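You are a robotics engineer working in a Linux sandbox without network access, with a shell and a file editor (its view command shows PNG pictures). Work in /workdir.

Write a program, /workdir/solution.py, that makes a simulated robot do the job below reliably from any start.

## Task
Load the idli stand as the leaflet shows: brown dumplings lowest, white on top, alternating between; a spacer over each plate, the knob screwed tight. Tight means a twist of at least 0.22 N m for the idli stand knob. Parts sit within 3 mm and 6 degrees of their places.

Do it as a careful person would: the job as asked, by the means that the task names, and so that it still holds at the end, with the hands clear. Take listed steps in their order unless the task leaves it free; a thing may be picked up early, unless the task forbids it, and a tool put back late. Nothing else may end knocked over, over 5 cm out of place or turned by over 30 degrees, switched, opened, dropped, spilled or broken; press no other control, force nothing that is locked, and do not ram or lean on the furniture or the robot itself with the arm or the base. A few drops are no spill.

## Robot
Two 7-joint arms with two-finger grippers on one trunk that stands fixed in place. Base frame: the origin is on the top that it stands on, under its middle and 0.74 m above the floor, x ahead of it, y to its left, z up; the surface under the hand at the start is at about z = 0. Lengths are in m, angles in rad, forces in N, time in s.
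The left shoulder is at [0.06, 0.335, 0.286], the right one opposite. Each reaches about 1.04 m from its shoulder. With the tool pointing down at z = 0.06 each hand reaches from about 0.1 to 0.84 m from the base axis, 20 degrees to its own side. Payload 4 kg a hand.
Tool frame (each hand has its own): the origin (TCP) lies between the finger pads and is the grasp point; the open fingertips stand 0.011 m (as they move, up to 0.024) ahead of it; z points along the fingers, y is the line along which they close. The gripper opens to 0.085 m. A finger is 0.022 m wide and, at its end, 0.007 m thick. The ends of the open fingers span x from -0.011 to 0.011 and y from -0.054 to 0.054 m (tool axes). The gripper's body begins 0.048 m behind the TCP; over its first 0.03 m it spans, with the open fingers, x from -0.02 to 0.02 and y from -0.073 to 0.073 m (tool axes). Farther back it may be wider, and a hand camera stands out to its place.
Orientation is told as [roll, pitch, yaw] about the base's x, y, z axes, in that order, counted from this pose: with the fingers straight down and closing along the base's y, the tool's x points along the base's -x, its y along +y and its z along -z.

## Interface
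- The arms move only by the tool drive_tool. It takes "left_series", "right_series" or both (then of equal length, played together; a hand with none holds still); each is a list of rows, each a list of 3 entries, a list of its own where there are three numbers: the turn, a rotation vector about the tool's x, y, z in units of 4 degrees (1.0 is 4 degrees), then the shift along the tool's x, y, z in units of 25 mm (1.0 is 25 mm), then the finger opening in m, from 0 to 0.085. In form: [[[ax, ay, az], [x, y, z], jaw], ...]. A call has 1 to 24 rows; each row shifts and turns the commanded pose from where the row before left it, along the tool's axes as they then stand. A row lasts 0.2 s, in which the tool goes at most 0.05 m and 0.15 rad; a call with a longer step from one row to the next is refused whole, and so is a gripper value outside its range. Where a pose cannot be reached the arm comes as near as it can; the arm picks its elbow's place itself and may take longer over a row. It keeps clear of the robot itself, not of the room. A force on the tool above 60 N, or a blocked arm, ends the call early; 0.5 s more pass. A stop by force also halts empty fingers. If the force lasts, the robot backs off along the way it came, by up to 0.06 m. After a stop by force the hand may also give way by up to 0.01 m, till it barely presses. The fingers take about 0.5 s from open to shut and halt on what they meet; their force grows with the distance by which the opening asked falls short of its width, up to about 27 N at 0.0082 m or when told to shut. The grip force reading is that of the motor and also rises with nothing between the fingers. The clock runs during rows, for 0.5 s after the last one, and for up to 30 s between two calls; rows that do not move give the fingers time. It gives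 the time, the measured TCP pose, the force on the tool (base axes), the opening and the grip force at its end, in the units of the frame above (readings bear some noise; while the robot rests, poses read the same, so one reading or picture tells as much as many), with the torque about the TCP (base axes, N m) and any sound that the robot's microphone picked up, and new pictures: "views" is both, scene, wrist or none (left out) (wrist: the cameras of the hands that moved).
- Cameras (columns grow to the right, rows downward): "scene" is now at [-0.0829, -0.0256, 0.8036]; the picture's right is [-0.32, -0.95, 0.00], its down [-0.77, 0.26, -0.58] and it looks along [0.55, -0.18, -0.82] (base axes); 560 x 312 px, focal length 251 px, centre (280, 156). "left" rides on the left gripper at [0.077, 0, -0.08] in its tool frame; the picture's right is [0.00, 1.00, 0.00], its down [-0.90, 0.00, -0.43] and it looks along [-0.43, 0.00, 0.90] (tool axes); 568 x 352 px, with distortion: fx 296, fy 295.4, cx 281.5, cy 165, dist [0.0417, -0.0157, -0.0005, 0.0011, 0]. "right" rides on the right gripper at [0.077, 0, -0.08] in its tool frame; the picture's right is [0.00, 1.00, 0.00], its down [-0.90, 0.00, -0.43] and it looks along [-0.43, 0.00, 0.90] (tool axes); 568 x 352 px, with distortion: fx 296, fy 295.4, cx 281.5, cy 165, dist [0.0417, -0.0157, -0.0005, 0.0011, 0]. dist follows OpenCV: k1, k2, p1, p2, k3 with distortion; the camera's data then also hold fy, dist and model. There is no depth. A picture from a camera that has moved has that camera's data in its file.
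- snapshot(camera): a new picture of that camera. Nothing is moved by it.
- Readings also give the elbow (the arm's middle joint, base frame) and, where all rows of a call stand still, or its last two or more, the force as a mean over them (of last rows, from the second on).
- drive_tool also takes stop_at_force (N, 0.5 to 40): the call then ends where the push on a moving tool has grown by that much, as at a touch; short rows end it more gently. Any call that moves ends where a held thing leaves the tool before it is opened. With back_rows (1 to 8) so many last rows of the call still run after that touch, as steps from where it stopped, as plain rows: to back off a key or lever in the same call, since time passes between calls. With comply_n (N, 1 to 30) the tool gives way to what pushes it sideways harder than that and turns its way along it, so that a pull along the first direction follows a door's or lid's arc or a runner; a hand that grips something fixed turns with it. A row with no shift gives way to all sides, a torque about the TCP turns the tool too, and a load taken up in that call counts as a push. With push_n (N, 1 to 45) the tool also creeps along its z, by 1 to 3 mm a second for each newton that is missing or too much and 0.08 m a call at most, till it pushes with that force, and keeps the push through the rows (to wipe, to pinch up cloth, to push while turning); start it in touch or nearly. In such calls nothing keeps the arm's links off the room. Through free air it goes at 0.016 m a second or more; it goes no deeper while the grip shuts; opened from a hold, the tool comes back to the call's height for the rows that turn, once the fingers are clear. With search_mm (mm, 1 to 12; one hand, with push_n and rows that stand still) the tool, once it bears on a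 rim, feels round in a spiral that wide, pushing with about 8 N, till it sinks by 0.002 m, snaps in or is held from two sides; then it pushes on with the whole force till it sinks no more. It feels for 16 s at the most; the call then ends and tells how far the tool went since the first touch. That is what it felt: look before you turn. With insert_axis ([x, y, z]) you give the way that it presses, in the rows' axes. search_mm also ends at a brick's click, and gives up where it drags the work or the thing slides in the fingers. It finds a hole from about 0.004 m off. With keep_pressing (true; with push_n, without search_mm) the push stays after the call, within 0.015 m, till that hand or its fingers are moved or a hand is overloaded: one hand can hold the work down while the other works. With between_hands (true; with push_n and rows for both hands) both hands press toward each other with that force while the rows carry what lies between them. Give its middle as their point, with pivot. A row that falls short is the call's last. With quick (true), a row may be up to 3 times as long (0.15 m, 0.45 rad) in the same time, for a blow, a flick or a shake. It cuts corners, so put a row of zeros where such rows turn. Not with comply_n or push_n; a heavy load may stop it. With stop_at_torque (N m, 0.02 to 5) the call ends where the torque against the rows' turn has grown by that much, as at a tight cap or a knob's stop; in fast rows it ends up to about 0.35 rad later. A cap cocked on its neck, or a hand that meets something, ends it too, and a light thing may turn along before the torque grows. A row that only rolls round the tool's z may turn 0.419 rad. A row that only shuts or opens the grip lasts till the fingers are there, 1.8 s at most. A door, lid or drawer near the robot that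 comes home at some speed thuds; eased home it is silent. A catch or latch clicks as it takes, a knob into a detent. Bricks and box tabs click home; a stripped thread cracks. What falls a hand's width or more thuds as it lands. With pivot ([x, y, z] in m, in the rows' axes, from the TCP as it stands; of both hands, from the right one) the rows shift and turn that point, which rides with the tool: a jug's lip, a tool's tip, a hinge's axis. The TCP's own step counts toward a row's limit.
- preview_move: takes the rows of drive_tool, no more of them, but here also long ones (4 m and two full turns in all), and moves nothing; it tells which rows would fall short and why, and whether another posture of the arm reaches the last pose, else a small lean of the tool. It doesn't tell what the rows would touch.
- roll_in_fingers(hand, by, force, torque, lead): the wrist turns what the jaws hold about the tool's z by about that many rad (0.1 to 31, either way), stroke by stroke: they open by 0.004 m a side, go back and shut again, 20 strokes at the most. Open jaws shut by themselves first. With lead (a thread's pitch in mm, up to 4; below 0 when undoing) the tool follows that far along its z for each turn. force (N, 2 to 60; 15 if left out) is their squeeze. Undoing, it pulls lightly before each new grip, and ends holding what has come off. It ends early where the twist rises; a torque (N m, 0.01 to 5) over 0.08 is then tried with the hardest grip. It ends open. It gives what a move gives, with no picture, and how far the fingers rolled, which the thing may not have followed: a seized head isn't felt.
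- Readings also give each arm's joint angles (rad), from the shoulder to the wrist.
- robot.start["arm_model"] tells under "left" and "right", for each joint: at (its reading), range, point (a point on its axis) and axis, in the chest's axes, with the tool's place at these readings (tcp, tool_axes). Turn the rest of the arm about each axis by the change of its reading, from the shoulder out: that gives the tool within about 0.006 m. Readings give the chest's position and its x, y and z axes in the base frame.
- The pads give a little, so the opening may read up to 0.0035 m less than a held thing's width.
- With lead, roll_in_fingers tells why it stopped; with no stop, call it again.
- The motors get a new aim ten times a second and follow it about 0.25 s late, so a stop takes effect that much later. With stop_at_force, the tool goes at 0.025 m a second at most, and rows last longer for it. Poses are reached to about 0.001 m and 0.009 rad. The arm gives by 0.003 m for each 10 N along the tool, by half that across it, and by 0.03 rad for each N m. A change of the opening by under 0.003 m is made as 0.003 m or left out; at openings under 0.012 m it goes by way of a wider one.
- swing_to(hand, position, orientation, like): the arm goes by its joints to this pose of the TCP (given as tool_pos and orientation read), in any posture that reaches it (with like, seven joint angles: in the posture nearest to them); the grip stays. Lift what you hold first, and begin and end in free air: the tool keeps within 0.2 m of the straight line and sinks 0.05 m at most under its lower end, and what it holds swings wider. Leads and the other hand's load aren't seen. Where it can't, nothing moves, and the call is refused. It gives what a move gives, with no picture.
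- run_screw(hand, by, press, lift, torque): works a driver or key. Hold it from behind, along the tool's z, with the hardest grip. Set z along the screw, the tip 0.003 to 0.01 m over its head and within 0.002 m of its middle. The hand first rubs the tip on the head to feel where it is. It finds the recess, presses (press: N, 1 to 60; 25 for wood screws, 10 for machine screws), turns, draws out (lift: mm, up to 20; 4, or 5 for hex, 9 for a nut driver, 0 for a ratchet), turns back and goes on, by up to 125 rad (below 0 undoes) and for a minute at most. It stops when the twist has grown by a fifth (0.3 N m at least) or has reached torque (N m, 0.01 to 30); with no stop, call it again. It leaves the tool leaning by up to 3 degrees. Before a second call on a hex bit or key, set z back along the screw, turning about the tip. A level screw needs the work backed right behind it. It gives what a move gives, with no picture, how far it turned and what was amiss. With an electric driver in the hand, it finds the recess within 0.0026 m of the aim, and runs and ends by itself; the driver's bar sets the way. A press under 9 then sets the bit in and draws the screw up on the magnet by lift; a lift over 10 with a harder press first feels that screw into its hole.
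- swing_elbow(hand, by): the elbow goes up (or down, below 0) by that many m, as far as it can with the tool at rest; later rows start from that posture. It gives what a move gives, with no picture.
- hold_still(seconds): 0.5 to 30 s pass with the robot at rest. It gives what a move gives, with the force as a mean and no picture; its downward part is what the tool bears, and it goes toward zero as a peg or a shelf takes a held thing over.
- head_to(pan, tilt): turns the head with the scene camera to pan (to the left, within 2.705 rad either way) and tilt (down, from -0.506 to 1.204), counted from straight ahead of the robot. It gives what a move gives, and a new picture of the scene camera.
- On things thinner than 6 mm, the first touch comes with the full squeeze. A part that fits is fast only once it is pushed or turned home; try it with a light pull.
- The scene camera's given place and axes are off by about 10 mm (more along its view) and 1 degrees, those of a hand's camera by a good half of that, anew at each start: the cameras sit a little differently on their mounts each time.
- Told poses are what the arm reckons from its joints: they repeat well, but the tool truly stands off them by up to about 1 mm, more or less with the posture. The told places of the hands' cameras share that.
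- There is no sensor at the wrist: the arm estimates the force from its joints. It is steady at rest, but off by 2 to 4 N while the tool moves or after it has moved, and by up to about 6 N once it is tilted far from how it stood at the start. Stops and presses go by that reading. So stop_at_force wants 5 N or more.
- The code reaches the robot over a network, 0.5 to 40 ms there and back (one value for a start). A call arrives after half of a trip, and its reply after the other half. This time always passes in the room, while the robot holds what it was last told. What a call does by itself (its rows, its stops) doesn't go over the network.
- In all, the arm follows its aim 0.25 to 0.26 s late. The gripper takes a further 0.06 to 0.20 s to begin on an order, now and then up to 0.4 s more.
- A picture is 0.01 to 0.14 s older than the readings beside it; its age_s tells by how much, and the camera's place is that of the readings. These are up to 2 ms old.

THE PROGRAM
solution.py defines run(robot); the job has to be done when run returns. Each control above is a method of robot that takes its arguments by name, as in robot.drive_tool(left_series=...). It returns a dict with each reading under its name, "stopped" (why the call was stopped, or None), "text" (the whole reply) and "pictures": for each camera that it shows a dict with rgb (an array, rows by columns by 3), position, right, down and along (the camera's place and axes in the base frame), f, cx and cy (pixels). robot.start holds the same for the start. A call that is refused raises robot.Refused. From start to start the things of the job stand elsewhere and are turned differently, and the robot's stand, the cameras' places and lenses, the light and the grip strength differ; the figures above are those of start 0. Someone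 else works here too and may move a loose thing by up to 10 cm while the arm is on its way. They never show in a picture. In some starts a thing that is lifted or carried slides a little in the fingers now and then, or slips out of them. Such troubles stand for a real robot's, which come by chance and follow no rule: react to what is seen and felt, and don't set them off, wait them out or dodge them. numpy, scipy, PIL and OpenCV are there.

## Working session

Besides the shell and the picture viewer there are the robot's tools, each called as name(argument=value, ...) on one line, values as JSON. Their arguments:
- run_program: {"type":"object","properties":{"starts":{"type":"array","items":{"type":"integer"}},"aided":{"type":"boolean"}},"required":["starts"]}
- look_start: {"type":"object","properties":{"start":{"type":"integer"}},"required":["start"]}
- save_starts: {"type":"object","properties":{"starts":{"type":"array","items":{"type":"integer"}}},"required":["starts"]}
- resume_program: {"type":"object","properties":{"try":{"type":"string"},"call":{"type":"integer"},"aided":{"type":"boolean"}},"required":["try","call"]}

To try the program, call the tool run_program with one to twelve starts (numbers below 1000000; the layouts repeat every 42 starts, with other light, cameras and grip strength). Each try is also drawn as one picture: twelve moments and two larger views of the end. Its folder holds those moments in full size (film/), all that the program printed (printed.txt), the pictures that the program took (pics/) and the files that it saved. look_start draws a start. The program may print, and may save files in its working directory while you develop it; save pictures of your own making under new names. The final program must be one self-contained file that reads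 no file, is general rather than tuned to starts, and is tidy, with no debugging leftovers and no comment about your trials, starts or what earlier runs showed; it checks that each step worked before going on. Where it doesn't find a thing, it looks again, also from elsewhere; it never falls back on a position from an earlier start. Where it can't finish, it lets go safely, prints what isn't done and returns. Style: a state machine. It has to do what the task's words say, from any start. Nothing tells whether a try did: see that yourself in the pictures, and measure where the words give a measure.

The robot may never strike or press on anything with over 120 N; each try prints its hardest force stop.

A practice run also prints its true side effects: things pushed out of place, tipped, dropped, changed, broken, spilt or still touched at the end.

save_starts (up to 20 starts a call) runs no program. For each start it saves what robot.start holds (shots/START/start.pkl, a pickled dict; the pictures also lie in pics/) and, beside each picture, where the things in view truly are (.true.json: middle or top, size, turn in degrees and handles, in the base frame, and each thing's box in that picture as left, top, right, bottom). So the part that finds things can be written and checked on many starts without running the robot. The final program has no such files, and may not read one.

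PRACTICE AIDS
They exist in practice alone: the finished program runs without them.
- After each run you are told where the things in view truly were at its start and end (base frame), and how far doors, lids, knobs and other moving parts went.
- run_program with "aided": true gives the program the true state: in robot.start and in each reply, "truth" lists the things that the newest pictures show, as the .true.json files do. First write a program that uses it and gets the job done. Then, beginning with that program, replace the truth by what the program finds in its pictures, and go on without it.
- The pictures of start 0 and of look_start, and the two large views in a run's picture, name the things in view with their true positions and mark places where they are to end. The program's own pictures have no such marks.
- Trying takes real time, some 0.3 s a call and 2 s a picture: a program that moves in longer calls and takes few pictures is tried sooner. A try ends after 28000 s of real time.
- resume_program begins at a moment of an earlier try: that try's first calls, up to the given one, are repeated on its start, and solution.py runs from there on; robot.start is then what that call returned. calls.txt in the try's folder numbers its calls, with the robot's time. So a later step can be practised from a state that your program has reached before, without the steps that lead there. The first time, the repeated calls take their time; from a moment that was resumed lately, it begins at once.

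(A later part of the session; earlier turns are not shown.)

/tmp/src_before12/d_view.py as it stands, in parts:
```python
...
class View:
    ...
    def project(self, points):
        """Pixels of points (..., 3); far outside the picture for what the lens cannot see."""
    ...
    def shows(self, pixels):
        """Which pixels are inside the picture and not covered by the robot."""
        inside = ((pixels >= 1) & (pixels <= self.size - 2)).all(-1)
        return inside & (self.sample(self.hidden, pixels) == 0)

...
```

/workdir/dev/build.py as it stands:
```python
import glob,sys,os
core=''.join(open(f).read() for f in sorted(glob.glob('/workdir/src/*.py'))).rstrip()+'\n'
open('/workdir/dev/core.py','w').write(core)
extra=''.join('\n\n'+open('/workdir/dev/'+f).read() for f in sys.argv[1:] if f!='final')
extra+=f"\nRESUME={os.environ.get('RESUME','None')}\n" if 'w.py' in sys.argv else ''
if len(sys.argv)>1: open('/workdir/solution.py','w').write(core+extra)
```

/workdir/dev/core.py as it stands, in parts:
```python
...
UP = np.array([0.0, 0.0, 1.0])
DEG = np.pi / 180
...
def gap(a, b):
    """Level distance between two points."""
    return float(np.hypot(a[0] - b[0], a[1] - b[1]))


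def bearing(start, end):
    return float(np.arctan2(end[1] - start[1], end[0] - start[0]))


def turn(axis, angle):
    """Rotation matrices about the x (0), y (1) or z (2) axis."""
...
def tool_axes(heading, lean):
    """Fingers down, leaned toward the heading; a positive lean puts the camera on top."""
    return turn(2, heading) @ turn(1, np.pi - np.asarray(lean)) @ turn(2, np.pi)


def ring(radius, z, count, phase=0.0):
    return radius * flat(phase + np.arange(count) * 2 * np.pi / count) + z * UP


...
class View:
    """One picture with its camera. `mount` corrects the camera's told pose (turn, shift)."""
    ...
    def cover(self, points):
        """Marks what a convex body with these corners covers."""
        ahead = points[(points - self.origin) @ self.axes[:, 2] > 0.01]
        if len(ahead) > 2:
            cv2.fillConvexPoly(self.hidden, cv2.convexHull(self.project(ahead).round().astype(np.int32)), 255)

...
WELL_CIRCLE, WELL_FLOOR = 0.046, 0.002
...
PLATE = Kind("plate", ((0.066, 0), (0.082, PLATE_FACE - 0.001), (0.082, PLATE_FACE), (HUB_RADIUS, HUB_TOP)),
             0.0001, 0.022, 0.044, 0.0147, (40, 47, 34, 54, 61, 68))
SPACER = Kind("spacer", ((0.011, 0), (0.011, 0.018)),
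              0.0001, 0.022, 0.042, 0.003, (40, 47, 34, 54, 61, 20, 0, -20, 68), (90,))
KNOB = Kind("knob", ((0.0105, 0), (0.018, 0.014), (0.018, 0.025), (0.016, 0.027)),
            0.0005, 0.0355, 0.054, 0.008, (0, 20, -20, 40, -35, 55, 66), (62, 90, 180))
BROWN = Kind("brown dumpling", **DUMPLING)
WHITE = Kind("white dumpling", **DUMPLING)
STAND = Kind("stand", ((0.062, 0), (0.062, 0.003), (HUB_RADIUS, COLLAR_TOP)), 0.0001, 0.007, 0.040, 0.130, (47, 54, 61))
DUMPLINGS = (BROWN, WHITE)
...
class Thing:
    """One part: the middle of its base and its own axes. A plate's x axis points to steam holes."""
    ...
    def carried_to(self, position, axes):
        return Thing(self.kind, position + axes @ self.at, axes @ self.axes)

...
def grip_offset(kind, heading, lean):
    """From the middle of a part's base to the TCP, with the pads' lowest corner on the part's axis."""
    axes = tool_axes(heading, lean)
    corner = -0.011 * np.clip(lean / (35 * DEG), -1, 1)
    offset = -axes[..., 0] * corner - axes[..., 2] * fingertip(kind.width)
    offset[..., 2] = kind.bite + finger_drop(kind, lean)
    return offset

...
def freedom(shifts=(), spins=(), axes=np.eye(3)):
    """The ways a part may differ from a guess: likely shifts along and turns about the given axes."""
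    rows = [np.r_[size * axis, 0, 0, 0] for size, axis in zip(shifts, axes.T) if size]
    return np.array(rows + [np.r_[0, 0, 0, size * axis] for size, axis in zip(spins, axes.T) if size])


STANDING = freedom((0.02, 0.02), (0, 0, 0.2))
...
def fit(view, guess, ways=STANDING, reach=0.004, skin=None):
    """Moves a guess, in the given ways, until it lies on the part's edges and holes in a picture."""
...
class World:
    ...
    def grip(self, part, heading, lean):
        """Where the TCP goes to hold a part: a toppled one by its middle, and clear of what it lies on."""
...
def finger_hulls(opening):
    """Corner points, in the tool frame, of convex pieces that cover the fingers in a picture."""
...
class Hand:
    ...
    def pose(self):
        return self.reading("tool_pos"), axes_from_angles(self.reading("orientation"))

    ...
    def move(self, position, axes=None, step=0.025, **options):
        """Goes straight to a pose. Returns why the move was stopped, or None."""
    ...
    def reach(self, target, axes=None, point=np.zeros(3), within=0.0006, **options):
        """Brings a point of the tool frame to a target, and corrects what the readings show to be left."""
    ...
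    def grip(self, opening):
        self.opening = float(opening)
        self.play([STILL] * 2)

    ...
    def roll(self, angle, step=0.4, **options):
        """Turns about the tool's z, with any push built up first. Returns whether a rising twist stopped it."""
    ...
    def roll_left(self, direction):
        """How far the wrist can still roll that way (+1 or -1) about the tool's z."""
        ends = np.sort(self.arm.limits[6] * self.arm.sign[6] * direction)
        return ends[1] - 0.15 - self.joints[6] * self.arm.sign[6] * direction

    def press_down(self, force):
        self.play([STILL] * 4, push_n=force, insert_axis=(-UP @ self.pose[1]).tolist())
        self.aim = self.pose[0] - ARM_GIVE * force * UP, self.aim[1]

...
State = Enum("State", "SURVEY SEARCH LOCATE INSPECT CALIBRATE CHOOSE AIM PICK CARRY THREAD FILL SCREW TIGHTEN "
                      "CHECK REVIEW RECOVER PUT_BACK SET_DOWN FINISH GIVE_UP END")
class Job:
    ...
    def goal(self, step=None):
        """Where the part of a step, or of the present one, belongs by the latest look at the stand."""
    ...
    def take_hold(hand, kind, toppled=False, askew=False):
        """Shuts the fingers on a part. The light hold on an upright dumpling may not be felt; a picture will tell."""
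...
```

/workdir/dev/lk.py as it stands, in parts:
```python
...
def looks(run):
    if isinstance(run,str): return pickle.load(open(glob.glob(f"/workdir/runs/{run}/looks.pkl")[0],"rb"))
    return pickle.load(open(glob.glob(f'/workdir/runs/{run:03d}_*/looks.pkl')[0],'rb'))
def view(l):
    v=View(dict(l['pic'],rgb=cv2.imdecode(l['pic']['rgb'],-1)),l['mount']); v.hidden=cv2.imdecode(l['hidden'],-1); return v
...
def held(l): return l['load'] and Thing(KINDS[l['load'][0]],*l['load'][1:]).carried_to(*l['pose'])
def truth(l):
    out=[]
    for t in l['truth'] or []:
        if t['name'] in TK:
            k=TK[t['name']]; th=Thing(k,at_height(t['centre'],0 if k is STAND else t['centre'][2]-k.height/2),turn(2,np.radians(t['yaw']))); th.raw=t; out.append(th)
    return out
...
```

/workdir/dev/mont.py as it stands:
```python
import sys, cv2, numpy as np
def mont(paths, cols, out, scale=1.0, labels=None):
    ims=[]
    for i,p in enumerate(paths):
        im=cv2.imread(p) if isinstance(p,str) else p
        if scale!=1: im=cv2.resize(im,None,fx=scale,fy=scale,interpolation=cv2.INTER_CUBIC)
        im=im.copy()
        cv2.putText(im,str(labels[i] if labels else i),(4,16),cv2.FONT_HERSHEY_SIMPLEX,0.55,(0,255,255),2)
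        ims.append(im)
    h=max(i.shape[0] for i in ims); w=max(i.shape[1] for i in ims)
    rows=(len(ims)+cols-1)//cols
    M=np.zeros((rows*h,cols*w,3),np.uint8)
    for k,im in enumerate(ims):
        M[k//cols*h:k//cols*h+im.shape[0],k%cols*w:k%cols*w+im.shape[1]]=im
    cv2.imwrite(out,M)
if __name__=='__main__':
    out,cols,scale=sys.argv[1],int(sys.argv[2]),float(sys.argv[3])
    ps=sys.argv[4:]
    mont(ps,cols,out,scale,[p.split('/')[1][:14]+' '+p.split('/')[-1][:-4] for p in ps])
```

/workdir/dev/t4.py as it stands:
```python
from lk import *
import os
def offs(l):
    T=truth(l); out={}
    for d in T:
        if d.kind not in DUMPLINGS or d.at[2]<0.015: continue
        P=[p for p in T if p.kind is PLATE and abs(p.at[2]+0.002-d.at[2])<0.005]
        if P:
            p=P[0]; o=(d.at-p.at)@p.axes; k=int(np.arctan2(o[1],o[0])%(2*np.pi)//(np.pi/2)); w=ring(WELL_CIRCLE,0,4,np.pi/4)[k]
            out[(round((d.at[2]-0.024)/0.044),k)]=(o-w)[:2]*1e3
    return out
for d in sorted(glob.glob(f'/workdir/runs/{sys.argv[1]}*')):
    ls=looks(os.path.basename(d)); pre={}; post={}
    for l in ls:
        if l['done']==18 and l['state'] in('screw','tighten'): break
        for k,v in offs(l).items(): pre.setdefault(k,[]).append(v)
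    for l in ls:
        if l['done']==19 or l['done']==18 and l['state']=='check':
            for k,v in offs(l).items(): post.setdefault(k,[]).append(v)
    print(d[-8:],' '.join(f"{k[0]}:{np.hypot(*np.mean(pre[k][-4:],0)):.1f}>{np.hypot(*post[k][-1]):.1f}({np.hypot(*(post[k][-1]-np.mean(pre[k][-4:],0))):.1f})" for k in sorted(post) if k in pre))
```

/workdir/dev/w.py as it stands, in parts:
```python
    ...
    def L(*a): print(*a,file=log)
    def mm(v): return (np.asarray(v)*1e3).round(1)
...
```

```bash
cd /workdir/dev; cat lk.py; cat > y1.py <<'EOF'
from lk import *
import os
def hview(l):
    v=View(dict(l['pic'],rgb=cv2.imdecode(l['pic']['rgb'],1)) if l['pic']['rgb'].ndim<3 else l['pic'],l['mount']); position,axes=l['pose']
    for piece in finger_hulls(l['width']): v.cover(position+piece@axes.T)
    return v
KK={k.name:k for k in(PLATE,SPACER,KNOB,BROWN,WHITE,STAND)}
if __name__=='__main__':
  ls=looks(sys.argv[1])
  for i,l in enumerate(ls):
    if l['load'] and l['load'][0].startswith('brown') and l['state'] in('carry','recover'):
        v=hview(l); held=Thing(KK[l['load'][0]],l['load'][1],l['load'][2]).carried_to(*l['pose'])
        along=turn(2,bearing((0,0),l['pose'][1][:,1])); ways=freedom((0.0005,0.001,0.002),(),along)
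        out=[]
        for reach in(0.003,0.008):
            s=fit(v,held,ways,reach)
            out.append(s and 'sup %.2f shown %.2f red %.2f yel %.2f light %.2f'%(s.support,s.shown,s.inside['redness'],s.inside['yellowness'],s.inside['light']))
        print(i,l['state'],l['side'],out)
EOF
./py y1.py 076_start134
```

```text
import pickle, sys, glob
sys.path.insert(0,'/workdir/dev')
from core import *
from mont import mont
np.set_printoptions(precision=1,suppress=True,linewidth=200)
KINDS={k.name:k for k in (PLATE,SPACER,KNOB,BROWN,WHITE,STAND)}
TK={'idli stand foot':STAND,'idli plate':PLATE,'brass spacer':SPACER,'ragi dumpling':BROWN,'rice dumpling':WHITE,'idli stand knob':KNOB}
def mm(v): return (np.asarray(v)*1e3).round(1)
def looks(run):
    if isinstance(run,str): return pickle.load(open(glob.glob(f"/workdir/runs/{run}/looks.pkl")[0],"rb"))
    return pickle.load(open(glob.glob(f'/workdir/runs/{run:03d}_*/looks.pkl')[0],'rb'))
def view(l):
    v=View(dict(l['pic'],rgb=cv2.imdecode(l['pic']['rgb'],-1)),l['mount']); v.hidden=cv2.imdecode(l['hidden'],-1); return v
def things(l): return [Thing(KINDS[n],a,x) for n,a,x,s in l['things']]
def held(l): return l['load'] and Thing(KINDS[l['load'][0]],*l['load'][1:]).carried_to(*l['pose'])
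def truth(l):
    out=[]
    for t in l['truth'] or []:
        if t['name'] in TK:
            k=TK[t['name']]; th=Thing(k,at_height(t['centre'],0 if k is STAND else t['centre'][2]-k.height/2),turn(2,np.radians(t['yaw']))); th.raw=t; out.append(th)
    return out
def draw(v,ths,scale=2,col=(255,0,0),img=None,dim=True):
    if img is None:
        img=v.rgb.copy()
        if dim: img[v.hidden>0]=(img[v.hidden>0]*0.75).astype(np.uint8)
        img=cv2.resize(img,None,fx=scale,fy=scale,interpolation=cv2.INTER_CUBIC)
    for t in ths:
        if t is None: continue
        p,n=outline(v,t)
        for q in (v.project(t.place(p))+0.5)*scale-0.5: cv2.circle(img,tuple(np.round(q).astype(int).tolist()),1,col,-1)
        if t.kind is PLATE:
            for q in (v.project(t.place(STEAM_HOLES))+0.5)*scale-0.5: cv2.circle(img,tuple(np.round(q).astype(int).tolist()),5,col,1)
    return img
def show(ls,idx,out='/workdir/dev/m1.png',cols=2,scale=1.4,marks=True):
    ims=[]
    for i in idx:
        l=ls[i]; v=view(l)
        im=draw(v,(things(l)+[held(l)]) if marks else [],scale,dim=marks)
        cv2.putText(im,f"{i} {l['state']} #{l['done']}",(5,18),0,0.6,(0,0,255),2); ims.append(im)
    while len(ims)%cols: ims.append(np.zeros_like(ims[0]))
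    cv2.imwrite(out,np.vstack([np.hstack(ims[i:i+cols]) for i in range(0,len(ims),cols)])[...,::-1])
def desc(s):
    return s and f"{s.thing.kind.name} at {mm(s.thing.at)} yaw {s.thing.yaw/DEG:.1f} tilt {s.thing.tilt/DEG:.1f} shown {s.shown:.2f} sup {s.support:.2f} holes {len(s.holes)} in {[round(x,2) for x in s.inside.values()]} dl {s.contrast('light'):.2f} dw {s.contrast('warmth'):.2f}"
if __name__=='__main__':
    ls=looks(int(sys.argv[1]) if sys.argv[1].isdigit() else sys.argv[1]); idx=[int(a) for a in sys.argv[2:] if a.isdigit()]
    show(ls,idx,cols=min(len(idx),2 if len(idx)<5 else 3),scale=1.4 if len(idx)<5 else 1,marks='raw' not in sys.argv)
28 carry right ['sup 1.00 shown 0.60 red 0.17 yel -0.04 light 4.11', 'sup 1.00 shown 0.62 red 0.17 yel -0.04 light 4.10']
32 carry right ['sup 0.97 shown 0.65 red 0.16 yel -0.01 light 4.02', 'sup 0.97 shown 0.65 red 0.16 yel -0.01 light 4.02']
33 recover right ['sup 0.97 shown 0.65 red 0.16 yel -0.02 light 4.12', 'sup 0.97 shown 0.65 red 0.16 yel -0.02 light 4.12']
34 carry right ['sup 1.00 shown 0.65 red 0.16 yel -0.01 light 4.00', 'sup 1.00 shown 0.65 red 0.16 yel -0.01 light 3.99']
35 recover right ['sup 1.00 shown 0.65 red 0.16 yel -0.02 light 4.10', 'sup 1.00 shown 0.65 red 0.16 yel -0.02 light 4.10']
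41 carry right ['sup 1.00 shown 0.60 red 0.16 yel -0.01 light 4.12', 'sup 1.00 shown 0.60 red 0.16 yel -0.01 light 4.13']
42 recover right ['sup 1.00 shown 0.60 red 0.16 yel -0.02 light 3.99', 'sup 1.00 shown 0.60 red 0.16 yel -0.02 light 3.99']
43 carry right ['sup 1.00 shown 0.62 red 0.16 yel -0.01 light 4.12', 'sup 1.00 shown 0.62 red 0.16 yel -0.01 light 4.12']
44 recover right ['sup 1.00 shown 0.62 red 0.16 yel -0.01 light 4.07', 'sup 1.00 shown 0.65 red 0.16 yel -0.01 light 4.07']
50 carry right ['sup 1.00 shown 0.60 red 0.17 yel -0.08 light 4.57', 'sup 1.00 shown 0.60 red 0.17 yel -0.08 light 4.57']
55 carry right ['sup 1.00 shown 0.62 red 0.16 yel -0.08 light 4.68', 'sup 1.00 shown 0.62 red 0.16 yel -0.08 light 4.68']
56 recover right ['sup 1.00 shown 0.62 red 0.16 yel -0.08 light 4.69', 'sup 1.00 shown 0.62 red 0.16 yel -0.08 light 4.69']
57 carry right ['sup 1.00 shown 0.62 red 0.16 yel -0.08 light 4.65', 'sup 1.00 shown 0.62 red 0.16 yel -0.08 light 4.65']
58 recover right ['sup 1.00 shown 0.62 red 0.16 yel -0.08 light 4.77', 'sup 1.00 shown 0.62 red 0.16 yel -0.08 light 4.77']
59 carry right ['sup 1.00 shown 0.62 red 0.16 yel -0.08 light 4.63', 'sup 1.00 shown 0.62 red 0.16 yel -0.08 light 4.63']
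63 carry right ['sup 1.00 shown 0.67 red 0.15 yel -0.08 light 4.63', 'sup 1.00 shown 0.67 red 0.15 yel -0.08 light 4.65']
64 recover right ['sup 1.00 shown 0.67 red 0.15 yel -0.08 light 4.65', 'sup 1.00 shown 0.67 red 0.15 yel -0.08 light 4.65']
65 carry right ['sup 1.00 shown 0.67 red 0.15 yel -0.08 light 4.57', 'sup 1.00 shown 0.67 red 0.15 yel -0.08 light 4.58']
66 recover right ['sup 1.00 shown 0.67 red 0.15 yel -0.08 light 4.64', 'sup 1.00 shown 0.67 red 0.15 yel -0.08 light 4.65']
72 carry right ['sup 0.97 shown 0.69 red 0.17 yel -0.04 light 4.06', 'sup 0.97 shown 0.69 red 0.16 yel -0.03 light 4.05']
87 carry right ['sup 0.97 shown 0.65 red 0.15 yel -0.06 light 4.45', 'sup 0.97 shown 0.65 red 0.15 yel -0.06 light 4.44']
88 recover right ['sup 1.00 shown 0.65 red 0.15 yel -0.07 light 4.43', 'sup 1.00 shown 0.65 red 0.15 yel -0.07 light 4.43']
89 carry right ['sup 0.97 shown 0.65 red 0.15 yel -0.07 light 4.34', 'sup 0.94 shown 0.65 red 0.15 yel -0.07 light 4.33']
90 recover right ['sup 1.00 shown 0.65 red 0.16 yel -0.07 light 4.40', 'sup 1.00 shown 0.62 red 0.16 yel -0.07 light 4.44']
96 carry right ['sup 1.00 shown 0.62 red 0.14 yel -0.03 light 4.12', 'sup 1.00 shown 0.62 red 0.14 yel -0.03 light 4.12']
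97 recover right ['sup 1.00 shown 0.65 red 0.14 yel -0.03 light 4.08', 'sup 1.00 shown 0.65 red 0.14 yel -0.03 light 4.08']
98 carry right ['sup 1.00 shown 0.62 red 0.14 yel -0.03 light 4.10', 'sup 1.00 shown 0.62 red 0.14 yel -0.03 light 4.11']
99 recover right ['sup 1.00 shown 0.62 red 0.14 yel -0.03 light 4.12', 'sup 1.00 shown 0.62 red 0.14 yel -0.03 light 4.12']
105 carry right ['sup 0.97 shown 0.71 red 0.16 yel -0.05 light 4.22', 'sup 0.97 shown 0.71 red 0.16 yel -0.05 light 4.22']
106 recover right ['sup 1.00 shown 0.69 red 0.16 yel -0.05 light 4.20', 'sup 0.97 shown 0.69 red 0.16 yel -0.05 light 4.21']
107 carry right ['sup 0.94 shown 0.71 red 0.16 yel -0.05 light 4.27', 'sup 0.94 shown 0.71 red 0.16 yel -0.05 light 4.27']
115 carry right ['sup 1.00 shown 0.67 red 0.17 yel 0.01 light 4.04', 'sup 1.00 shown 0.67 red 0.17 yel 0.01 light 4.04']
```

```bash
cd /workdir; cat src/d_view.py; cd dev; cat > y2.py <<'EOF'
from lk import *
import os
res={}
for d in sorted(glob.glob('/workdir/runs/0[4-7]*')):
    name=os.path.basename(d)
    if name[:3] not in('047','055','061','064','069','076') or not os.path.exists(d+'/looks.pkl'): continue
    try: ls=looks(name)
    except Exception: continue
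    rows=[]
    for l in ls[::3]:
        v=view(l); T=truth(l); hl=held(l)
        for t in T:
            if t.kind not in(BROWN,WHITE,SPACER) or t.raw['tilt']>3: continue
            if not v.shows(v.project(t.middle)[None])[0] or (t.middle-v.origin)@v.axes[:,2]<0.05: continue
            where='hand' if hl and np.linalg.norm(hl.at-t.at)<0.01 else 'plate' if t.at[2]>0.015 else 'low'
            if where=='plate' and any(p.kind is PLATE and p.at[2]>t.at[2] and gap(p.at,t.at)<0.1 for p in T): continue
            if where!='hand' and np.random.rand()<0.6: continue
            s=fit(v,t,STANDING,0.004)
            if s and s.support>0.85 and s.shown>0.5 and gap(s.thing.at,t.at)<0.004: rows.append((t.kind.name[:5],where,l['side'],s.inside['redness'],s.inside['yellowness']))
    res[name]=rows
pickle.dump(res,open('y2.pkl','wb'))
EOF
(./py y2.py > o1.txt 2>&1 &) ; sleep 1; echo started
```

```text
# ---------------------------------------------------------------- pictures

class View:
    """One picture with its camera. `mount` corrects the camera's told pose (turn, shift)."""

    def __init__(self, picture, mount=None):
        self.picture = picture
        self.rgb = np.ascontiguousarray(picture["rgb"])
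        self.size = np.array(self.rgb.shape[1::-1])
        self.focal = np.array([picture["f"], picture.get("fy") or picture["f"]], float)
        self.centre = np.array([picture["cx"], picture["cy"]], float)
        self.dist = np.zeros(5) if picture.get("dist") is None else np.array(picture["dist"], float)
        self.hidden = np.zeros(self.rgb.shape[:2], np.uint8)
        smooth = cv2.GaussianBlur(self.rgb.astype(np.float32), (0, 0), 0.7)
        self.colour = smooth @ np.array([(1 / 3, 1 / 3, 1 / 3), (1.2, -1.2, 0), (0, 0.8, -0.8)], np.float32).T
        red, green, blue = cv2.split(np.log(smooth + 6))
        self.light = (red + green + blue) / 3
        self.redness = red - green
        self.warmth = red - blue
        self.yellowness = 2 * green - red - blue
        self.trusted = mount is not None
        self.remount(mount if self.trusted else np.zeros(6))

    @cached_property
    def slopes(self):
        """How fast the colour changes to the right and downward, against the brightness there."""
        colour = cv2.GaussianBlur(self.colour, (0, 0), 0.8)
        return [np.gradient(colour, axis=axis) / (colour[..., :1] + 15) for axis in (1, 0)]

    def remount(self, mount):
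        told = np.array([self.picture[key] for key in ("right", "down", "along")], float).T
        self.axes = told @ rotation(mount[:3])
        self.origin = np.array(self.picture["position"], float) + told @ mount[3:]

    def project(self, points):
        """Pixels of points (..., 3); far outside the picture for what the lens cannot see."""
        local = (np.asarray(points, float) - self.origin) @ self.axes
        depth = np.maximum(local[..., 2], 1e-4)
        x, y = local[..., 0] / depth, local[..., 1] / depth
        k1, k2, p1, p2, k3 = self.dist
        r2 = np.minimum(x * x + y * y, 2.0)
        scale = 1 + r2 * (k1 + r2 * (k2 + r2 * k3))
        xc, yc = np.clip(x, -2, 2), np.clip(y, -2, 2)
        u = x * scale + 2 * p1 * xc * yc + p2 * (r2 + 2 * xc * xc)
        v = y * scale + 2 * p2 * xc * yc + p1 * (r2 + 2 * yc * yc)
        return np.clip(np.stack([u, v], -1) * self.focal + self.centre, -3e3, 3e3)

    def rays(self, pixels):
        matrix = np.array([[self.focal[0], 0, self.centre[0]], [0, self.focal[1], self.centre[1]], [0, 0, 1]])
        ideal = cv2.undistortPoints(np.array(pixels, float).reshape(-1, 1, 2), matrix, self.dist)[:, 0]
        return np.c_[ideal, np.ones(len(ideal))] @ self.axes.T

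    def onto(self, pixels, z):
        """Where these pixels' rays meet the level plane at height z."""
        rays = self.rays(pixels)
        return self.origin + rays * ((z - self.origin[2]) / np.minimum(rays[:, 2], -1e-3))[:, None]

    def scale_at(self, point):
        """Pixels per metre at a point."""
        return self.focal[0] / max(float((point - self.origin) @ self.axes[:, 2]), 1e-3)

    def sample(self, image, pixels):
        """Interpolated values of an image of this view at pixels (..., 2)."""
        pixels = np.asarray(pixels, np.float32)
        grid = pixels.reshape(-1, pixels.shape[-2] if pixels.ndim > 1 else 1, 2)
        values = cv2.remap(image, grid, None, cv2.INTER_LINEAR, borderMode=cv2.BORDER_REPLICATE)
        return values.reshape(pixels.shape[:-1] + image.shape[2:])

    def shows(self, pixels):
        """Which pixels are inside the picture and not covered by the robot."""
        inside = ((pixels >= 1) & (pixels <= self.size - 2)).all(-1)
        return inside & (self.sample(self.hidden, pixels) == 0)

    def cover(self, points):
        """Marks what a convex body with these corners covers."""
        ahead = points[(points - self.origin) @ self.axes[:, 2] > 0.01]
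        if len(ahead) > 2:
            cv2.fillConvexPoly(self.hidden, cv2.convexHull(self.project(ahead).round().astype(np.int32)), 255)

    def hide(self, balls):
        """Marks what these balls cover."""
        for ball in balls:
            sight = ball[:3] - self.origin
            distance = np.linalg.norm(sight)
            if distance > 1.2 * ball[3] and sight @ self.axes[:, 2] > 0.2 * distance:
                across = np.linalg.svd(sight[None])[2][1:]
                self.cover(ball[:3] + ring(ball[3], 0, 16)[:, :2] @ across)

started
```

```bash
cd /workdir/dev; ./py lk.py 076_start134 32 63 96 27 raw; grep -n "^screw\|^tighten" ../runs/076_start134/log.txt
```

```text
276:screw [707] looks 159-159 t1293 r1026 2nd top err [ 0.9  1.9 -0. ] yaw-0.4 tilt0/0
387:tighten [720] looks 160-159 TROUBLE the knob does not get tight []
400:tighten [1172] looks 161-161 t1931 r1560 
```

View /workdir/dev/m1.png

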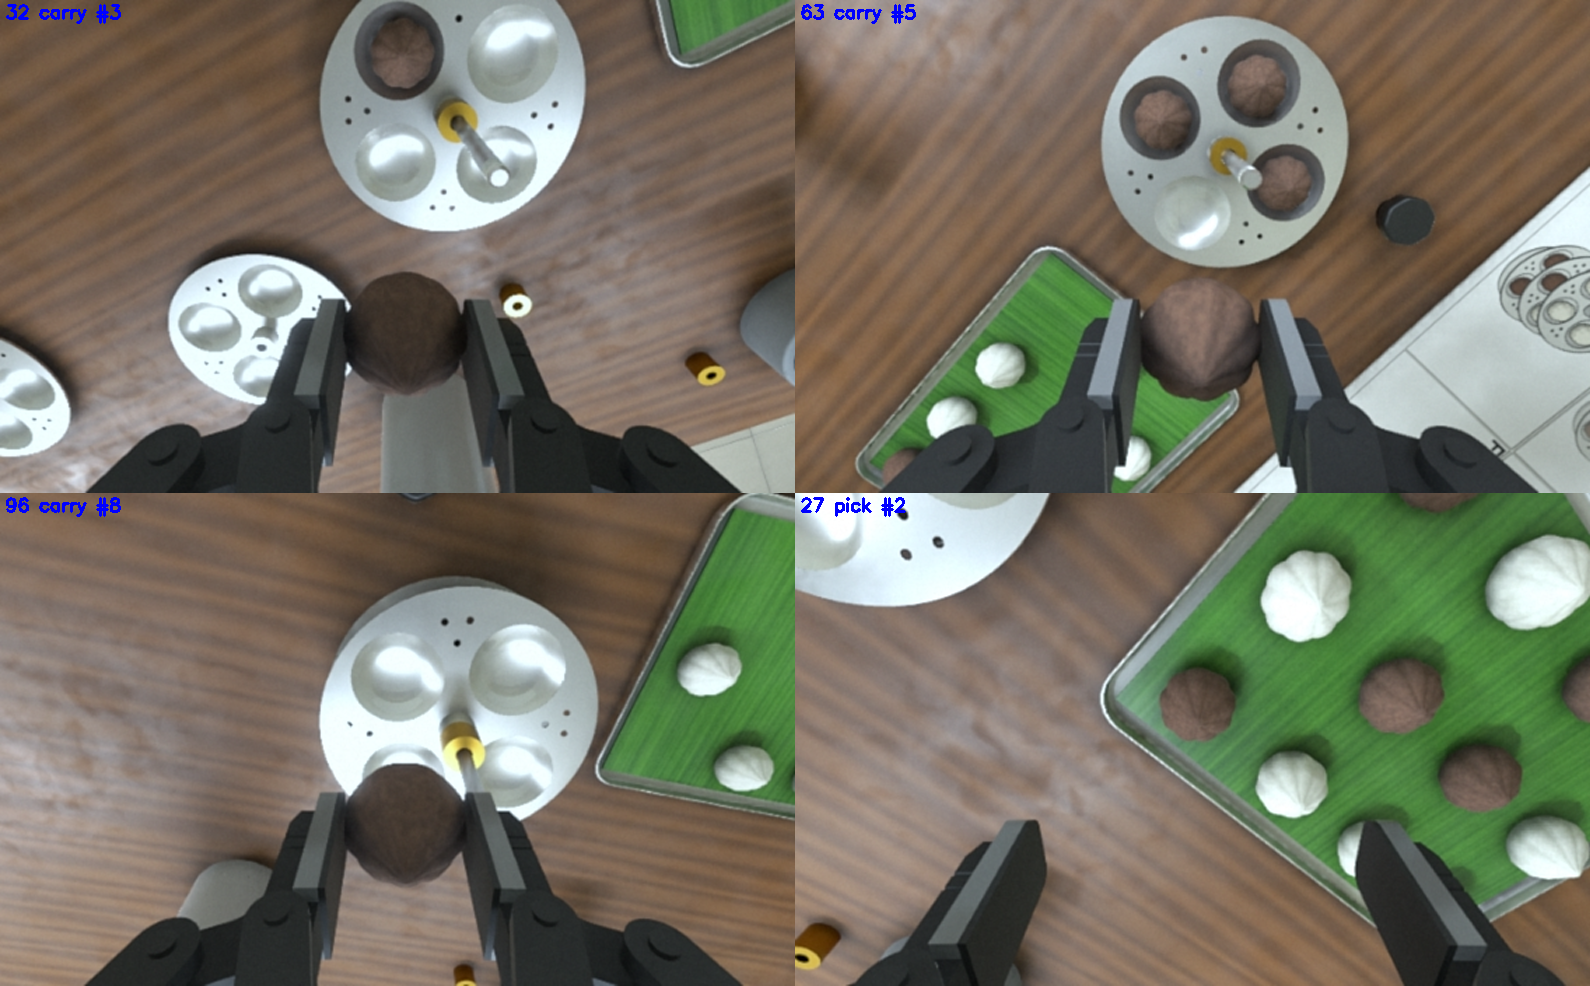

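```bash
cd /workdir/dev; cat > y3.py <<'EOF'
import sys; R=sys.argv[1]; a=int(sys.argv[2]); sys.argv[1]='zzz'
from t4 import *
ls=looks(R)
for i,l in enumerate(ls):
    if i>=a:
        o=offs(l); P=[p for p in truth(l) if p.kind is PLATE]
        if o: print(i,l['state'],l['done'],mm(P[0].at)[:2],' '.join(f"{k[0]}{k[1]}:{o[k][0]:.1f},{o[k][1]:.1f}" for k in sorted(o)))
EOF
./py y3.py 076_start143 140; grep -n "screw" -B6 -A4 ../runs/076_start143/log.txt | cut -c1-200 | head -30; cat > y4.py <<'EOF'
import re,glob
for d in sorted(glob.glob('/workdir/runs/0[67]*')):
    try: t=open(d+'/log.txt').read()
    except: continue
    st=re.findall(r'stroke (\S+) of (\S+) step (\S+) (\w+)',t)
    if len(st)<5 or 'survey [0] looks 0-1' not in t or d[-12:-9] in('074','075'): continue
    tot=0; out=[]
    for a,b,c,s in st:
        a,b=float(a),float(b)
        tot+=b if s=='False' else min(a*1.15,b)
        if s=='True': out.append(round(tot,1))
    print(d[-12:],st[0][1],out[:6])
EOF
./py y4.py
```

```text
140 recover 18 [ 358. -161.] 00:-0.0,0.1 01:-0.1,-0.0 02:-0.9,-0.4 03:-1.8,-0.6 10:1.1,0.0 11:1.4,-0.6 12:-0.2,-0.4 13:0.4,-0.2 20:-1.0,-0.2 22:0.3,-1.1 23:-1.1,0.7
141 set_down 18 [ 358. -161.] 00:-0.0,0.1 01:-0.1,-0.0 02:-0.9,-0.4 03:-1.8,-0.6 10:1.1,0.0 11:1.4,-0.6 12:-0.2,-0.4 13:0.4,-0.2 20:-1.0,-0.2 22:0.3,-1.1 23:-1.1,0.7
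142 inspect 18 [ 358. -161.] 00:-0.0,0.1 01:-0.1,-0.0 02:-0.9,-0.4 03:-1.8,-0.6 10:1.1,0.0 11:1.4,-0.6 12:-0.2,-0.4 13:0.4,-0.2 20:-1.0,-0.2 22:0.3,-1.1 23:-1.1,0.7
143 inspect 18 [ 358. -161.] 00:-0.0,0.1 01:-0.1,-0.0 02:-0.9,-0.4 03:-1.8,-0.6 10:1.1,0.0 11:1.4,-0.6 12:-0.2,-0.4 13:0.4,-0.2 20:-1.0,-0.2 22:0.3,-1.1 23:-1.1,0.7
144 inspect 18 [ 358. -161.] 00:-0.0,0.1 01:-0.1,-0.0 02:-0.9,-0.4 03:-1.8,-0.6 10:1.1,0.0 11:1.4,-0.6 12:-0.2,-0.4 13:0.4,-0.2 20:-1.0,-0.2 22:0.3,-1.1
145 pick 18 [ 358. -161.] 00:-0.0,0.1 01:-0.1,-0.0 02:-0.9,-0.4 03:-1.8,-0.6 10:1.1,0.0 11:1.4,-0.6 12:-0.2,-0.4 13:0.4,-0.2 20:-1.0,-0.2 22:0.3,-1.1 23:-1.1,0.7
146 set_down 18 [ 358. -161.] 00:-0.0,0.1 01:-0.1,-0.0 02:-0.9,-0.4 03:-1.8,-0.6 10:1.1,0.0 11:1.4,-0.6 12:-0.2,-0.4 13:0.4,-0.2 20:-1.0,-0.2 22:0.3,-1.1 23:-1.1,0.7
147 inspect 18 [ 358. -161.] 00:-0.0,0.1 01:-0.1,-0.0 02:-0.9,-0.4 03:-1.8,-0.6 10:1.1,0.0 11:1.4,-0.6 12:-0.2,-0.4 13:0.4,-0.2 20:-1.0,-0.2 22:0.3,-1.1 23:-1.1,0.7
148 inspect 18 [ 358. -161.] 00:-0.0,0.1 01:-0.1,-0.0 02:-0.9,-0.4 03:-1.8,-0.6 10:1.1,0.0 11:1.4,-0.6 12:-0.2,-0.4 13:0.4,-0.2 20:-1.0,-0.2 22:0.3,-1.1 23:-1.1,0.7
149 inspect 18 [ 358. -161.] 00:-0.0,0.1 01:-0.1,-0.0 02:-0.9,-0.4 03:-1.8,-0.6 10:1.1,0.0 11:1.4,-0.6 12:-0.2,-0.4 13:0.4,-0.2 20:-1.0,-0.2 22:0.3,-1.1 23:-1.1,0.7
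150 pick 18 [ 358. -161.] 00:-0.0,0.1 01:-0.1,-0.0 02:-0.9,-0.4 03:-1.8,-0.6 10:1.1,0.0 11:1.4,-0.6 12:-0.2,-0.4 13:0.4,-0.2 20:-1.0,-0.2 22:0.3,-1.1 23:-1.1,0.7
151 set_down 18 [ 358. -161.] 00:-0.0,0.1 01:-0.1,-0.0 02:-0.9,-0.4 03:-1.8,-0.6 10:1.1,0.0 11:1.4,-0.6 12:-0.2,-0.4 13:0.4,-0.2 20:-1.0,-0.2 22:0.3,-1.1 23:-1.1,0.7
152 inspect 18 [ 358. -161.] 00:-0.0,0.1 01:-0.1,-0.0 02:-0.9,-0.4 03:-1.8,-0.6 10:1.1,0.0 11:1.4,-0.6 12:-0.2,-0.4 13:0.4,-0.2 20:-1.0,-0.2 22:0.3,-1.1 23:-1.1,0.7
153 inspect 18 [ 358. -161.] 00:-0.0,0.1 01:-0.1,-0.0 02:-0.9,-0.4 03:-1.8,-0.6 10:1.1,0.0 11:1.4,-0.6 12:-0.2,-0.4 13:0.4,-0.2 20:-1.0,-0.2 22:0.3,-1.1 23:-1.1,0.7
154 inspect 18 [ 358. -161.] 00:-0.0,0.1 01:-0.1,-0.0 02:-0.9,-0.4 03:-1.8,-0.6 10:1.1,0.0 11:1.4,-0.6 12:-0.2,-0.4 13:0.4,-0.2 20:-1.0,-0.2 22:0.3,-1.1 23:-1.1,0.7
155 pick 18 [ 358. -161.] 00:-0.0,0.1 01:-0.1,-0.0 02:-0.9,-0.4 03:-1.8,-0.6 10:1.1,0.0 11:1.4,-0.6 12:-0.2,-0.4 13:0.4,-0.2 20:-1.0,-0.2 22:0.3,-1.1 23:-1.1,0.7
156 carry 18 [ 358. -161.] 00:-0.0,0.1 01:-0.1,-0.0 02:-0.9,-0.4 03:-1.8,-0.6 10:1.1,0.0 11:1.4,-0.6 12:-0.2,-0.4 13:0.4,-0.2 20:-1.0,-0.2 22:0.3,-1.1 23:-1.1,0.7
157 set_down 18 [ 358. -161.] 00:-0.0,0.1 01:-0.1,-0.0 02:-0.9,-0.4 03:-1.8,-0.6 10:1.1,0.0 11:1.4,-0.6 12:-0.2,-0.4 13:0.4,-0.2 20:-1.0,-0.2 22:0.3,-1.1 23:-1.1,0.7
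158 pick 18 [ 358. -161.] 00:-0.0,0.1 01:-0.1,-0.0 02:-0.9,-0.4 03:-1.8,-0.6 10:1.1,0.0 11:1.4,-0.6 12:-0.2,-0.4 13:0.4,-0.2 20:-1.0,-0.2 22:0.3,-1.1 23:-1.1,0.7
159 carry 18 [ 358. -161.] 00:-0.0,0.1 01:-0.1,-0.0 02:-0.9,-0.4 03:-1.8,-0.6 10:1.1,0.0 11:1.4,-0.6 12:-0.2,-0.4 13:0.4,-0.2 20:-1.0,-0.2 22:0.3,-1.1 23:-1.1,0.7
160 screw 18 [ 358. -161.] 00:-0.0,0.1 01:-0.1,-0.0 02:-0.9,-0.4 03:-1.8,-0.6 10:1.1,0.0 11:1.4,-0.6 12:-0.2,-0.4 13:0.4,-0.2 20:-1.0,-0.2 22:0.3,-1.1 23:-1.1,0.7
161 check 18 [ 358. -160.] 00:-2.0,-0.4 01:-1.8,0.2 02:-2.0,-0.5 03:-1.3,-0.7 10:0.6,-0.4 11:-0.1,-1.3 12:-3.1,-1.0 13:-1.7,-1.3 20:-1.1,0.0 22:0.2,-0.5 23:-1.7,0.2
162 review 19 [ 358. -160.] 00:-2.0,-0.4 01:-1.8,0.2 02:-2.0,-0.5 03:-1.3,-0.7 10:0.6,-0.4 11:-0.1,-1.3 12:-3.1,-1.0 13:-1.7,-1.3 20:-1.1,0.0 22:0.2,-0.5 23:-1.7,0.2
163 review 19 [ 358. -160.] 00:-2.0,-0.4 01:-1.8,0.2 02:-2.0,-0.5 03:-1.3,-0.7 10:0.6,-0.4 11:-0.1,-1.3 12:-3.1,-1.0 13:-1.7,-1.3 20:-1.1,0.0 22:0.2,-0.5 23:-1.7,0.2
226-choose [720] looks 137-136 t1242 r931 #18 knob right lean 0/0 cost 0.9 from [291.3 108.1   0. ] to [ 357.4 -160.6  154. ] -> PICK
227-   part err n/a
228-   hold 0.0359 42.9
229-   load 138 True before n/a after n/a w 0.0359 43.3
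230-carry [731] looks 138-138 t1260 r941 top err [-1.3  0.6 -0. ] yaw0.2 tilt0/0
231-     * 741 drive_tool stopped in row 5 (right hand): the force on the tool changed by as much as   [ 357.3 -160.3  193.6] F [1.2, -0.6, 1.8] Tz 0.13 w 0.0359 43.9
232:screw [734] looks 139-139 TROUBLE the knob did not catch the thread []
233-   load 140 True before n/a after n/a w 0.0359 43.2
234-recover [748] looks 140-140 t1284 r962 
235-put_back [750] looks 141-140 t1287 r963 
236-choose [757] looks 142-141 t1294 r967 #18 knob right lean 0/0 cost 0.9 from [286.3 108.6  -0. ] to [286.3 108.6   0. ] -> INSPECT
--
256-choose [829] looks 158-157 t1453 r1055 #18 knob right lean 0/0 cost 0.8 from [280.1  71.3   0. ] to [ 357.3 -160.7  154. ] -> PICK
257-   part err n/a
258-   hold 0.0355 43.8
259-   load 159 True before n/a after n/a w 0.0355 44.5
260-carry [836] looks 159-159 t1467 r1063 top err [-1.5  0.5 -0. ] yaw0.2 tilt0/0
261-     * 843 drive_tool stopped in row 4 (right hand): the force on the tool changed by as much as   [ 356.  -159.5  193.3] F [-0.6, -0.6, 2.4] Tz 0.08 w 0.0355 43.7
262:screw [839] looks 160-160 t1486 r1081 2nd top err [ 1.3  0.6 -0. ] yaw0.2 tilt0/0
263-   hold 0.0355 42.4
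264-   stroke 3.93 of 4.85 step 0.10 False z 189.4 -> 187.9 F -21.0 -> -18.7 Tz 0.24 0.0355 42.6
265-   hold 0.0355 44.6
266-   stroke 3.95 of 4.88 step 0.10 False z 189.0 -> 187.5 F -21.4 -> -16.0 Tz 0.18 0.0355 43.2
/063_start91 5.24 [35.0, 35.4]
064_start100 5.16 [33.5, 33.5]
064_start101 4.88 [33.0, 33.1]
064_start102 5.23 [32.0, 32.1]
064_start103 4.56 [33.4, 33.4]
064_start104 5.11 [33.1, 33.2]
064_start105 5.26 [37.3, 37.4]
064_start106 5.24 [34.8, 34.8]
064_start107 5.04 [33.6, 33.6]
/064_start96 5.36 [32.9, 32.9]
/064_start97 5.13 [34.1, 34.2]
/064_start98 5.30 [32.9, 33.2]
/064_start99 5.17 [33.5, 33.5]
069_start108 5.45 [32.9, 32.9]
069_start109 4.94 [32.6, 32.6]
069_start110 5.09 [33.3, 33.3]
069_start111 5.11 [36.9, 36.9]
069_start112 5.09 [40.9, 40.9]
069_start126 5.23 [32.3, 32.3]
069_start127 5.17 [33.5, 33.5]
069_start128 5.26 [32.2, 32.2]
069_start129 5.12 [32.5, 32.6]
069_start130 4.93 [34.2, 34.2]
069_start131 5.22 [33.0, 33.0]
070_start111 5.07 [37.1, 37.1]
071_start111 5.07 [12.7, 37.0, 37.2]
073_start113 5.05 [33.5, 33.6, 33.6]
076_start132 5.07 [33.7]
076_start133 5.26 [17.3, 39.8]
076_start134 5.30 [10.6, 37.3, 37.6, 37.8, 38.1, 38.2]
076_start135 5.02 [31.4, 33.3, 33.4]
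076_start136 5.44 [33.2]
076_start137 4.36 [36.9]
076_start138 5.36 [4.0, 36.1, 36.6, 36.9]
076_start139 5.15 [33.5]
076_start140 5.31 [27.6, 33.4]
076_start141 5.05 [36.8]
076_start142 5.05 [33.2]
076_start143 4.85 [37.4]
```

```bash
cd /workdir/dev; cat > pre8.py <<'EOF'
def probe(job,L,G,mm):
    h=job.hand; h.opening=0.0; rig=job.rig
    def rep(tag):
        rig.robot.snapshot(camera=h.side); T=G['truth']; k=[t.raw['yaw'] for t in T if t.kind is KNOB]; p=[t.raw['yaw'] for t in T if t.kind is PLATE and t.at[2]>0.1]; out={}
        P=[q for q in T if q.kind is PLATE]
        for d in T:
            if d.kind in DUMPLINGS and d.at[2]>0.015:
                q=[q for q in P if abs(q.at[2]+0.002-d.at[2])<0.005]
                if q:
                    o=(d.at-q[0].at)@q[0].axes; n=int(np.arctan2(o[1],o[0])%(2*np.pi)//(np.pi/2)); o=(o-ring(WELL_CIRCLE,0,4,np.pi/4)[n])@turn(2,np.pi/4+n*np.pi/2); out[(round((d.at[2]-0.024)/0.044),n)]=o[:2]*1e3
        L('  >',tag,'hand %.1f'%(bearing((0,0),h.pose[1][:,0])/DEG),'knob',k,'plate',p,'rel',k and p and (k[0]-p[0])%360,'F %.0f z %.1f'%(h.bears,h.pose[0][2]*1e3),'tang %.1f max %.1f'%(np.mean([v[1] for v in out.values()]),max(np.hypot(*v) for v in out.values())) if out else '')
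    seat=job.goal().at + 0.004 * UP + grip_offset(KNOB, 0.0, 0.0)
    def steps(n,a):
        t=[]
        for i in range(n): h.roll(a if np.isscalar(a) else a[i%2]); t.append(round(float(h.twist),2))
        return t
    def regrip(back,press,n=0):
        h.move(h.pose[0]); h.grip(KNOB.clear); tz=[]
        if back: h.roll(-h.roll_left(-1)); tz.append(float(h.twist))
        h.reach(seat, tool_axes(bearing((0, 0), h.pose[1][:, 0]), 0.0), within=0.001); tz.append(float(h.twist))
        tz+=steps(n,(0.02,-0.02))
        job.take_hold(h,KNOB)
        if press: h.press_down(press)
        L('  idle %.2f'%np.mean(tz),tz,np.round(h.joints,2).tolist()); return np.mean(tz)
    rep('start'); total=0
    while total<27:
        regrip(True,8); a=min(h.roll_left(1),27.01-total); h.roll(a,step=0.3); total+=a; rep(f'stroke {total:.1f} Tz {h.twist}')
    seated=False
    while not seated and total<42:
        idle=regrip(True,8,10); t=[]
        while h.roll_left(1)>0.15:
            h.roll(0.12); total+=0.12; t.append(round(float(h.twist),2))
            if total>35.5 and len(t)>3 and np.mean(t[-3:])-idle>0.2: seated=True; break
        L('  coarse',t,np.round(h.joints,2).tolist()); rep(f'total {total:.1f}')
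    for P in (8,5,11,14,2,8):
        idle=regrip(False,P,12); rep('gripped'); t=steps(14,0.02); L('  P',P,'excess %.2f'%(np.mean(t[2:])-idle),t); rep('after')
    idle=regrip(False,8,12); t=steps(20,0.009); L('  tiny excess %.2f'%(np.mean(t[4:])-idle),t); rep('after')
    job.tighten=lambda: State.END
EOF
RESUME="('076_start134',159,'TIGHTEN','right','probe(job,L,G,mm)')" ./py build.py w.py pre8.py; grep -n "stroke" ../runs/076_start134/log.txt | head -9 | cut -c1-140; grep "^choose.*#18" ../runs/076_start134/log.txt; sed -n 715,724p ../runs/076_start134/calls.txt | cut -c1-150; cat o1.txt; ls -la y2.pkl
```

```text
278:   stroke 4.79 of 5.30 step 0.10 False z 189.4 -> 187.2 F -15.3 -> -9.2 Tz -0.06 0.0354 20.7
281:   stroke 4.77 of 5.28 step 0.10 True z 188.4 -> 186.3 F -15.4 -> -0.8 Tz -0.06 0.0357 21.1
285:   stroke 5.28 of 5.76 step 0.10 False z 189.1 -> 186.1 F -15.7 -> -9.6 Tz -0.20 0.0354 20.5
287:   stroke 4.89 of 5.35 step 0.10 False z 188.2 -> 185.4 F -15.0 -> -9.9 Tz -0.27 0.0354 20.7
289:   stroke 4.88 of 5.35 step 0.10 False z 189.4 -> 186.2 F -15.8 -> -8.7 Tz -0.21 0.0354 20.5
291:   stroke 4.89 of 5.34 step 0.10 False z 188.2 -> 183.9 F -15.4 -> -10.5 Tz -0.20 0.0354 21.4
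294:   stroke 4.26 of 5.36 step 0.10 True z 188.8 -> 186.4 F -14.9 -> -0.1 Tz -0.42 0.0357 21.1
299:   stroke 0.24 of 5.77 step 0.10 True z 188.0 -> 184.7 F -15.2 -> -0.4 Tz -0.49 0.0357 20.8
304:   stroke 0.20 of 5.79 step 0.10 True z 188.3 -> 184.6 F -14.9 -> -0.0 Tz -0.41 0.0357 20.5
choose [688] looks 155-154 t1239 r988 #18 white dumpling right lean 10/10 cost 3.3 from [ 416.8 -198.8    4. ] to [353.5 198.  112. ] -> REVIEW
choose [693] looks 157-156 t1251 r995 #18 knob right lean 0/0 cost 0.9 from [442.7 234.    0. ] to [309.  186.7 154. ] -> PICK
715 1280.2 s drive_tool
716 1290.0 s drive_tool
717 1290.7 s drive_tool
718 1291.5 s drive_tool
719 1292.2 s drive_tool
720 1293.0 s drive_tool
721 1293.7 s drive_tool
722 1296.3 s drive_tool
723 1301.8 s drive_tool
724 1302.5 s drive_tool
ls: cannot access 'y2.pkl': No such file or directory
```

resume_program(try="076_start134", call=720, aided=true)

```text
start 134: the program ran to its end; ended at 1680 s after 423 calls; force stops 0; side effects: idli knob is still touched; picture: runs/077_start134/film.png
truly, at the start (base frame, m): idli stand foot middle [0.308, 0.187, 0.081], turned 88.0 degrees; idli plate middle [0.214, 0.41, 0.013], turned -86.0 degrees; brass spacer middle [0.139, 0.208, 0.009], turned -124.0 degrees; ragi dumpling middle [0.288, 0.01, 0.021], turned -92.0 degrees; ragi dumpling middle [0.354, -0.06, 0.021], turned -55.0 degrees; ragi dumpling middle [0.419, -0.131, 0.021], turned -18.0 degrees; ragi dumpling middle [0.281, -0.194, 0.021], turned 19.0 degrees; idli plate middle [0.421, 0.38, 0.013], turned -73.0 degrees; brass spacer middle [0.446, 0.107, 0.009], turned 88.0 degrees; ragi dumpling middle [0.424, 0.005, 0.021], turned 56.0 degrees; rice dumpling middle [0.286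, -0.058, 0.021], turned 93.0 degrees; ragi dumpling middle [0.351, -0.128, 0.021], turned 130.0 degrees; rice dumpling middle [0.417, -0.199, 0.021], turned 167.0 degrees; idli plate middle [0.293, 0.678, 0.013], turned -156.0 degrees; brass spacer middle [-0.014, 0.09, 0.009], turned 22.0 degrees; rice dumpling middle [0.356, 0.008, 0.021], turned -156.0 degrees
truly, at the end (base frame, m): idli stand foot middle [0.312, 0.176, 0.081], turned 70.0 degrees; idli plate middle [0.313, 0.175, 0.079], turned -96.0 degrees; ragi dumpling middle [0.268, 0.18, 0.04], turned -63.0 degrees; ragi dumpling middle [0.348, 0.203, 0.084], turned -105.0 degrees; ragi dumpling middle [0.277, 0.147, 0.084], turned -118.0 degrees; idli plate middle [0.313, 0.176, 0.035], turned -50.0 degrees; brass spacer middle [0.312, 0.176, 0.057], turned 88.0 degrees; ragi dumpling middle [0.317, 0.221, 0.041], turned 148.0 degrees; rice dumpling middle [0.358, 0.17, 0.128], turned 146.0 degrees; idli plate middle [0.312, 0.175, 0.123], turned -51.0 degrees; brass spacer middle [0.312, 0.175, 0.145], turned -53.0 degrees; rice dumpling middle [0.284, 0.21, 0.084], turned -155.0 degrees; rice dumpling middle [0.318, 0.22, 0.128], turned -178.0 degrees; rice dumpling middle [0.268, 0.18, 0.128], turned -131.0 degrees; rice dumpling middle [0.306, 0.131, 0.128], turned 33.0 degrees; idli stand knob middle [0.312, 0.175, 0.169], turned 92.0 degrees
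tilted []
done 18 troubles 0 real 385
```

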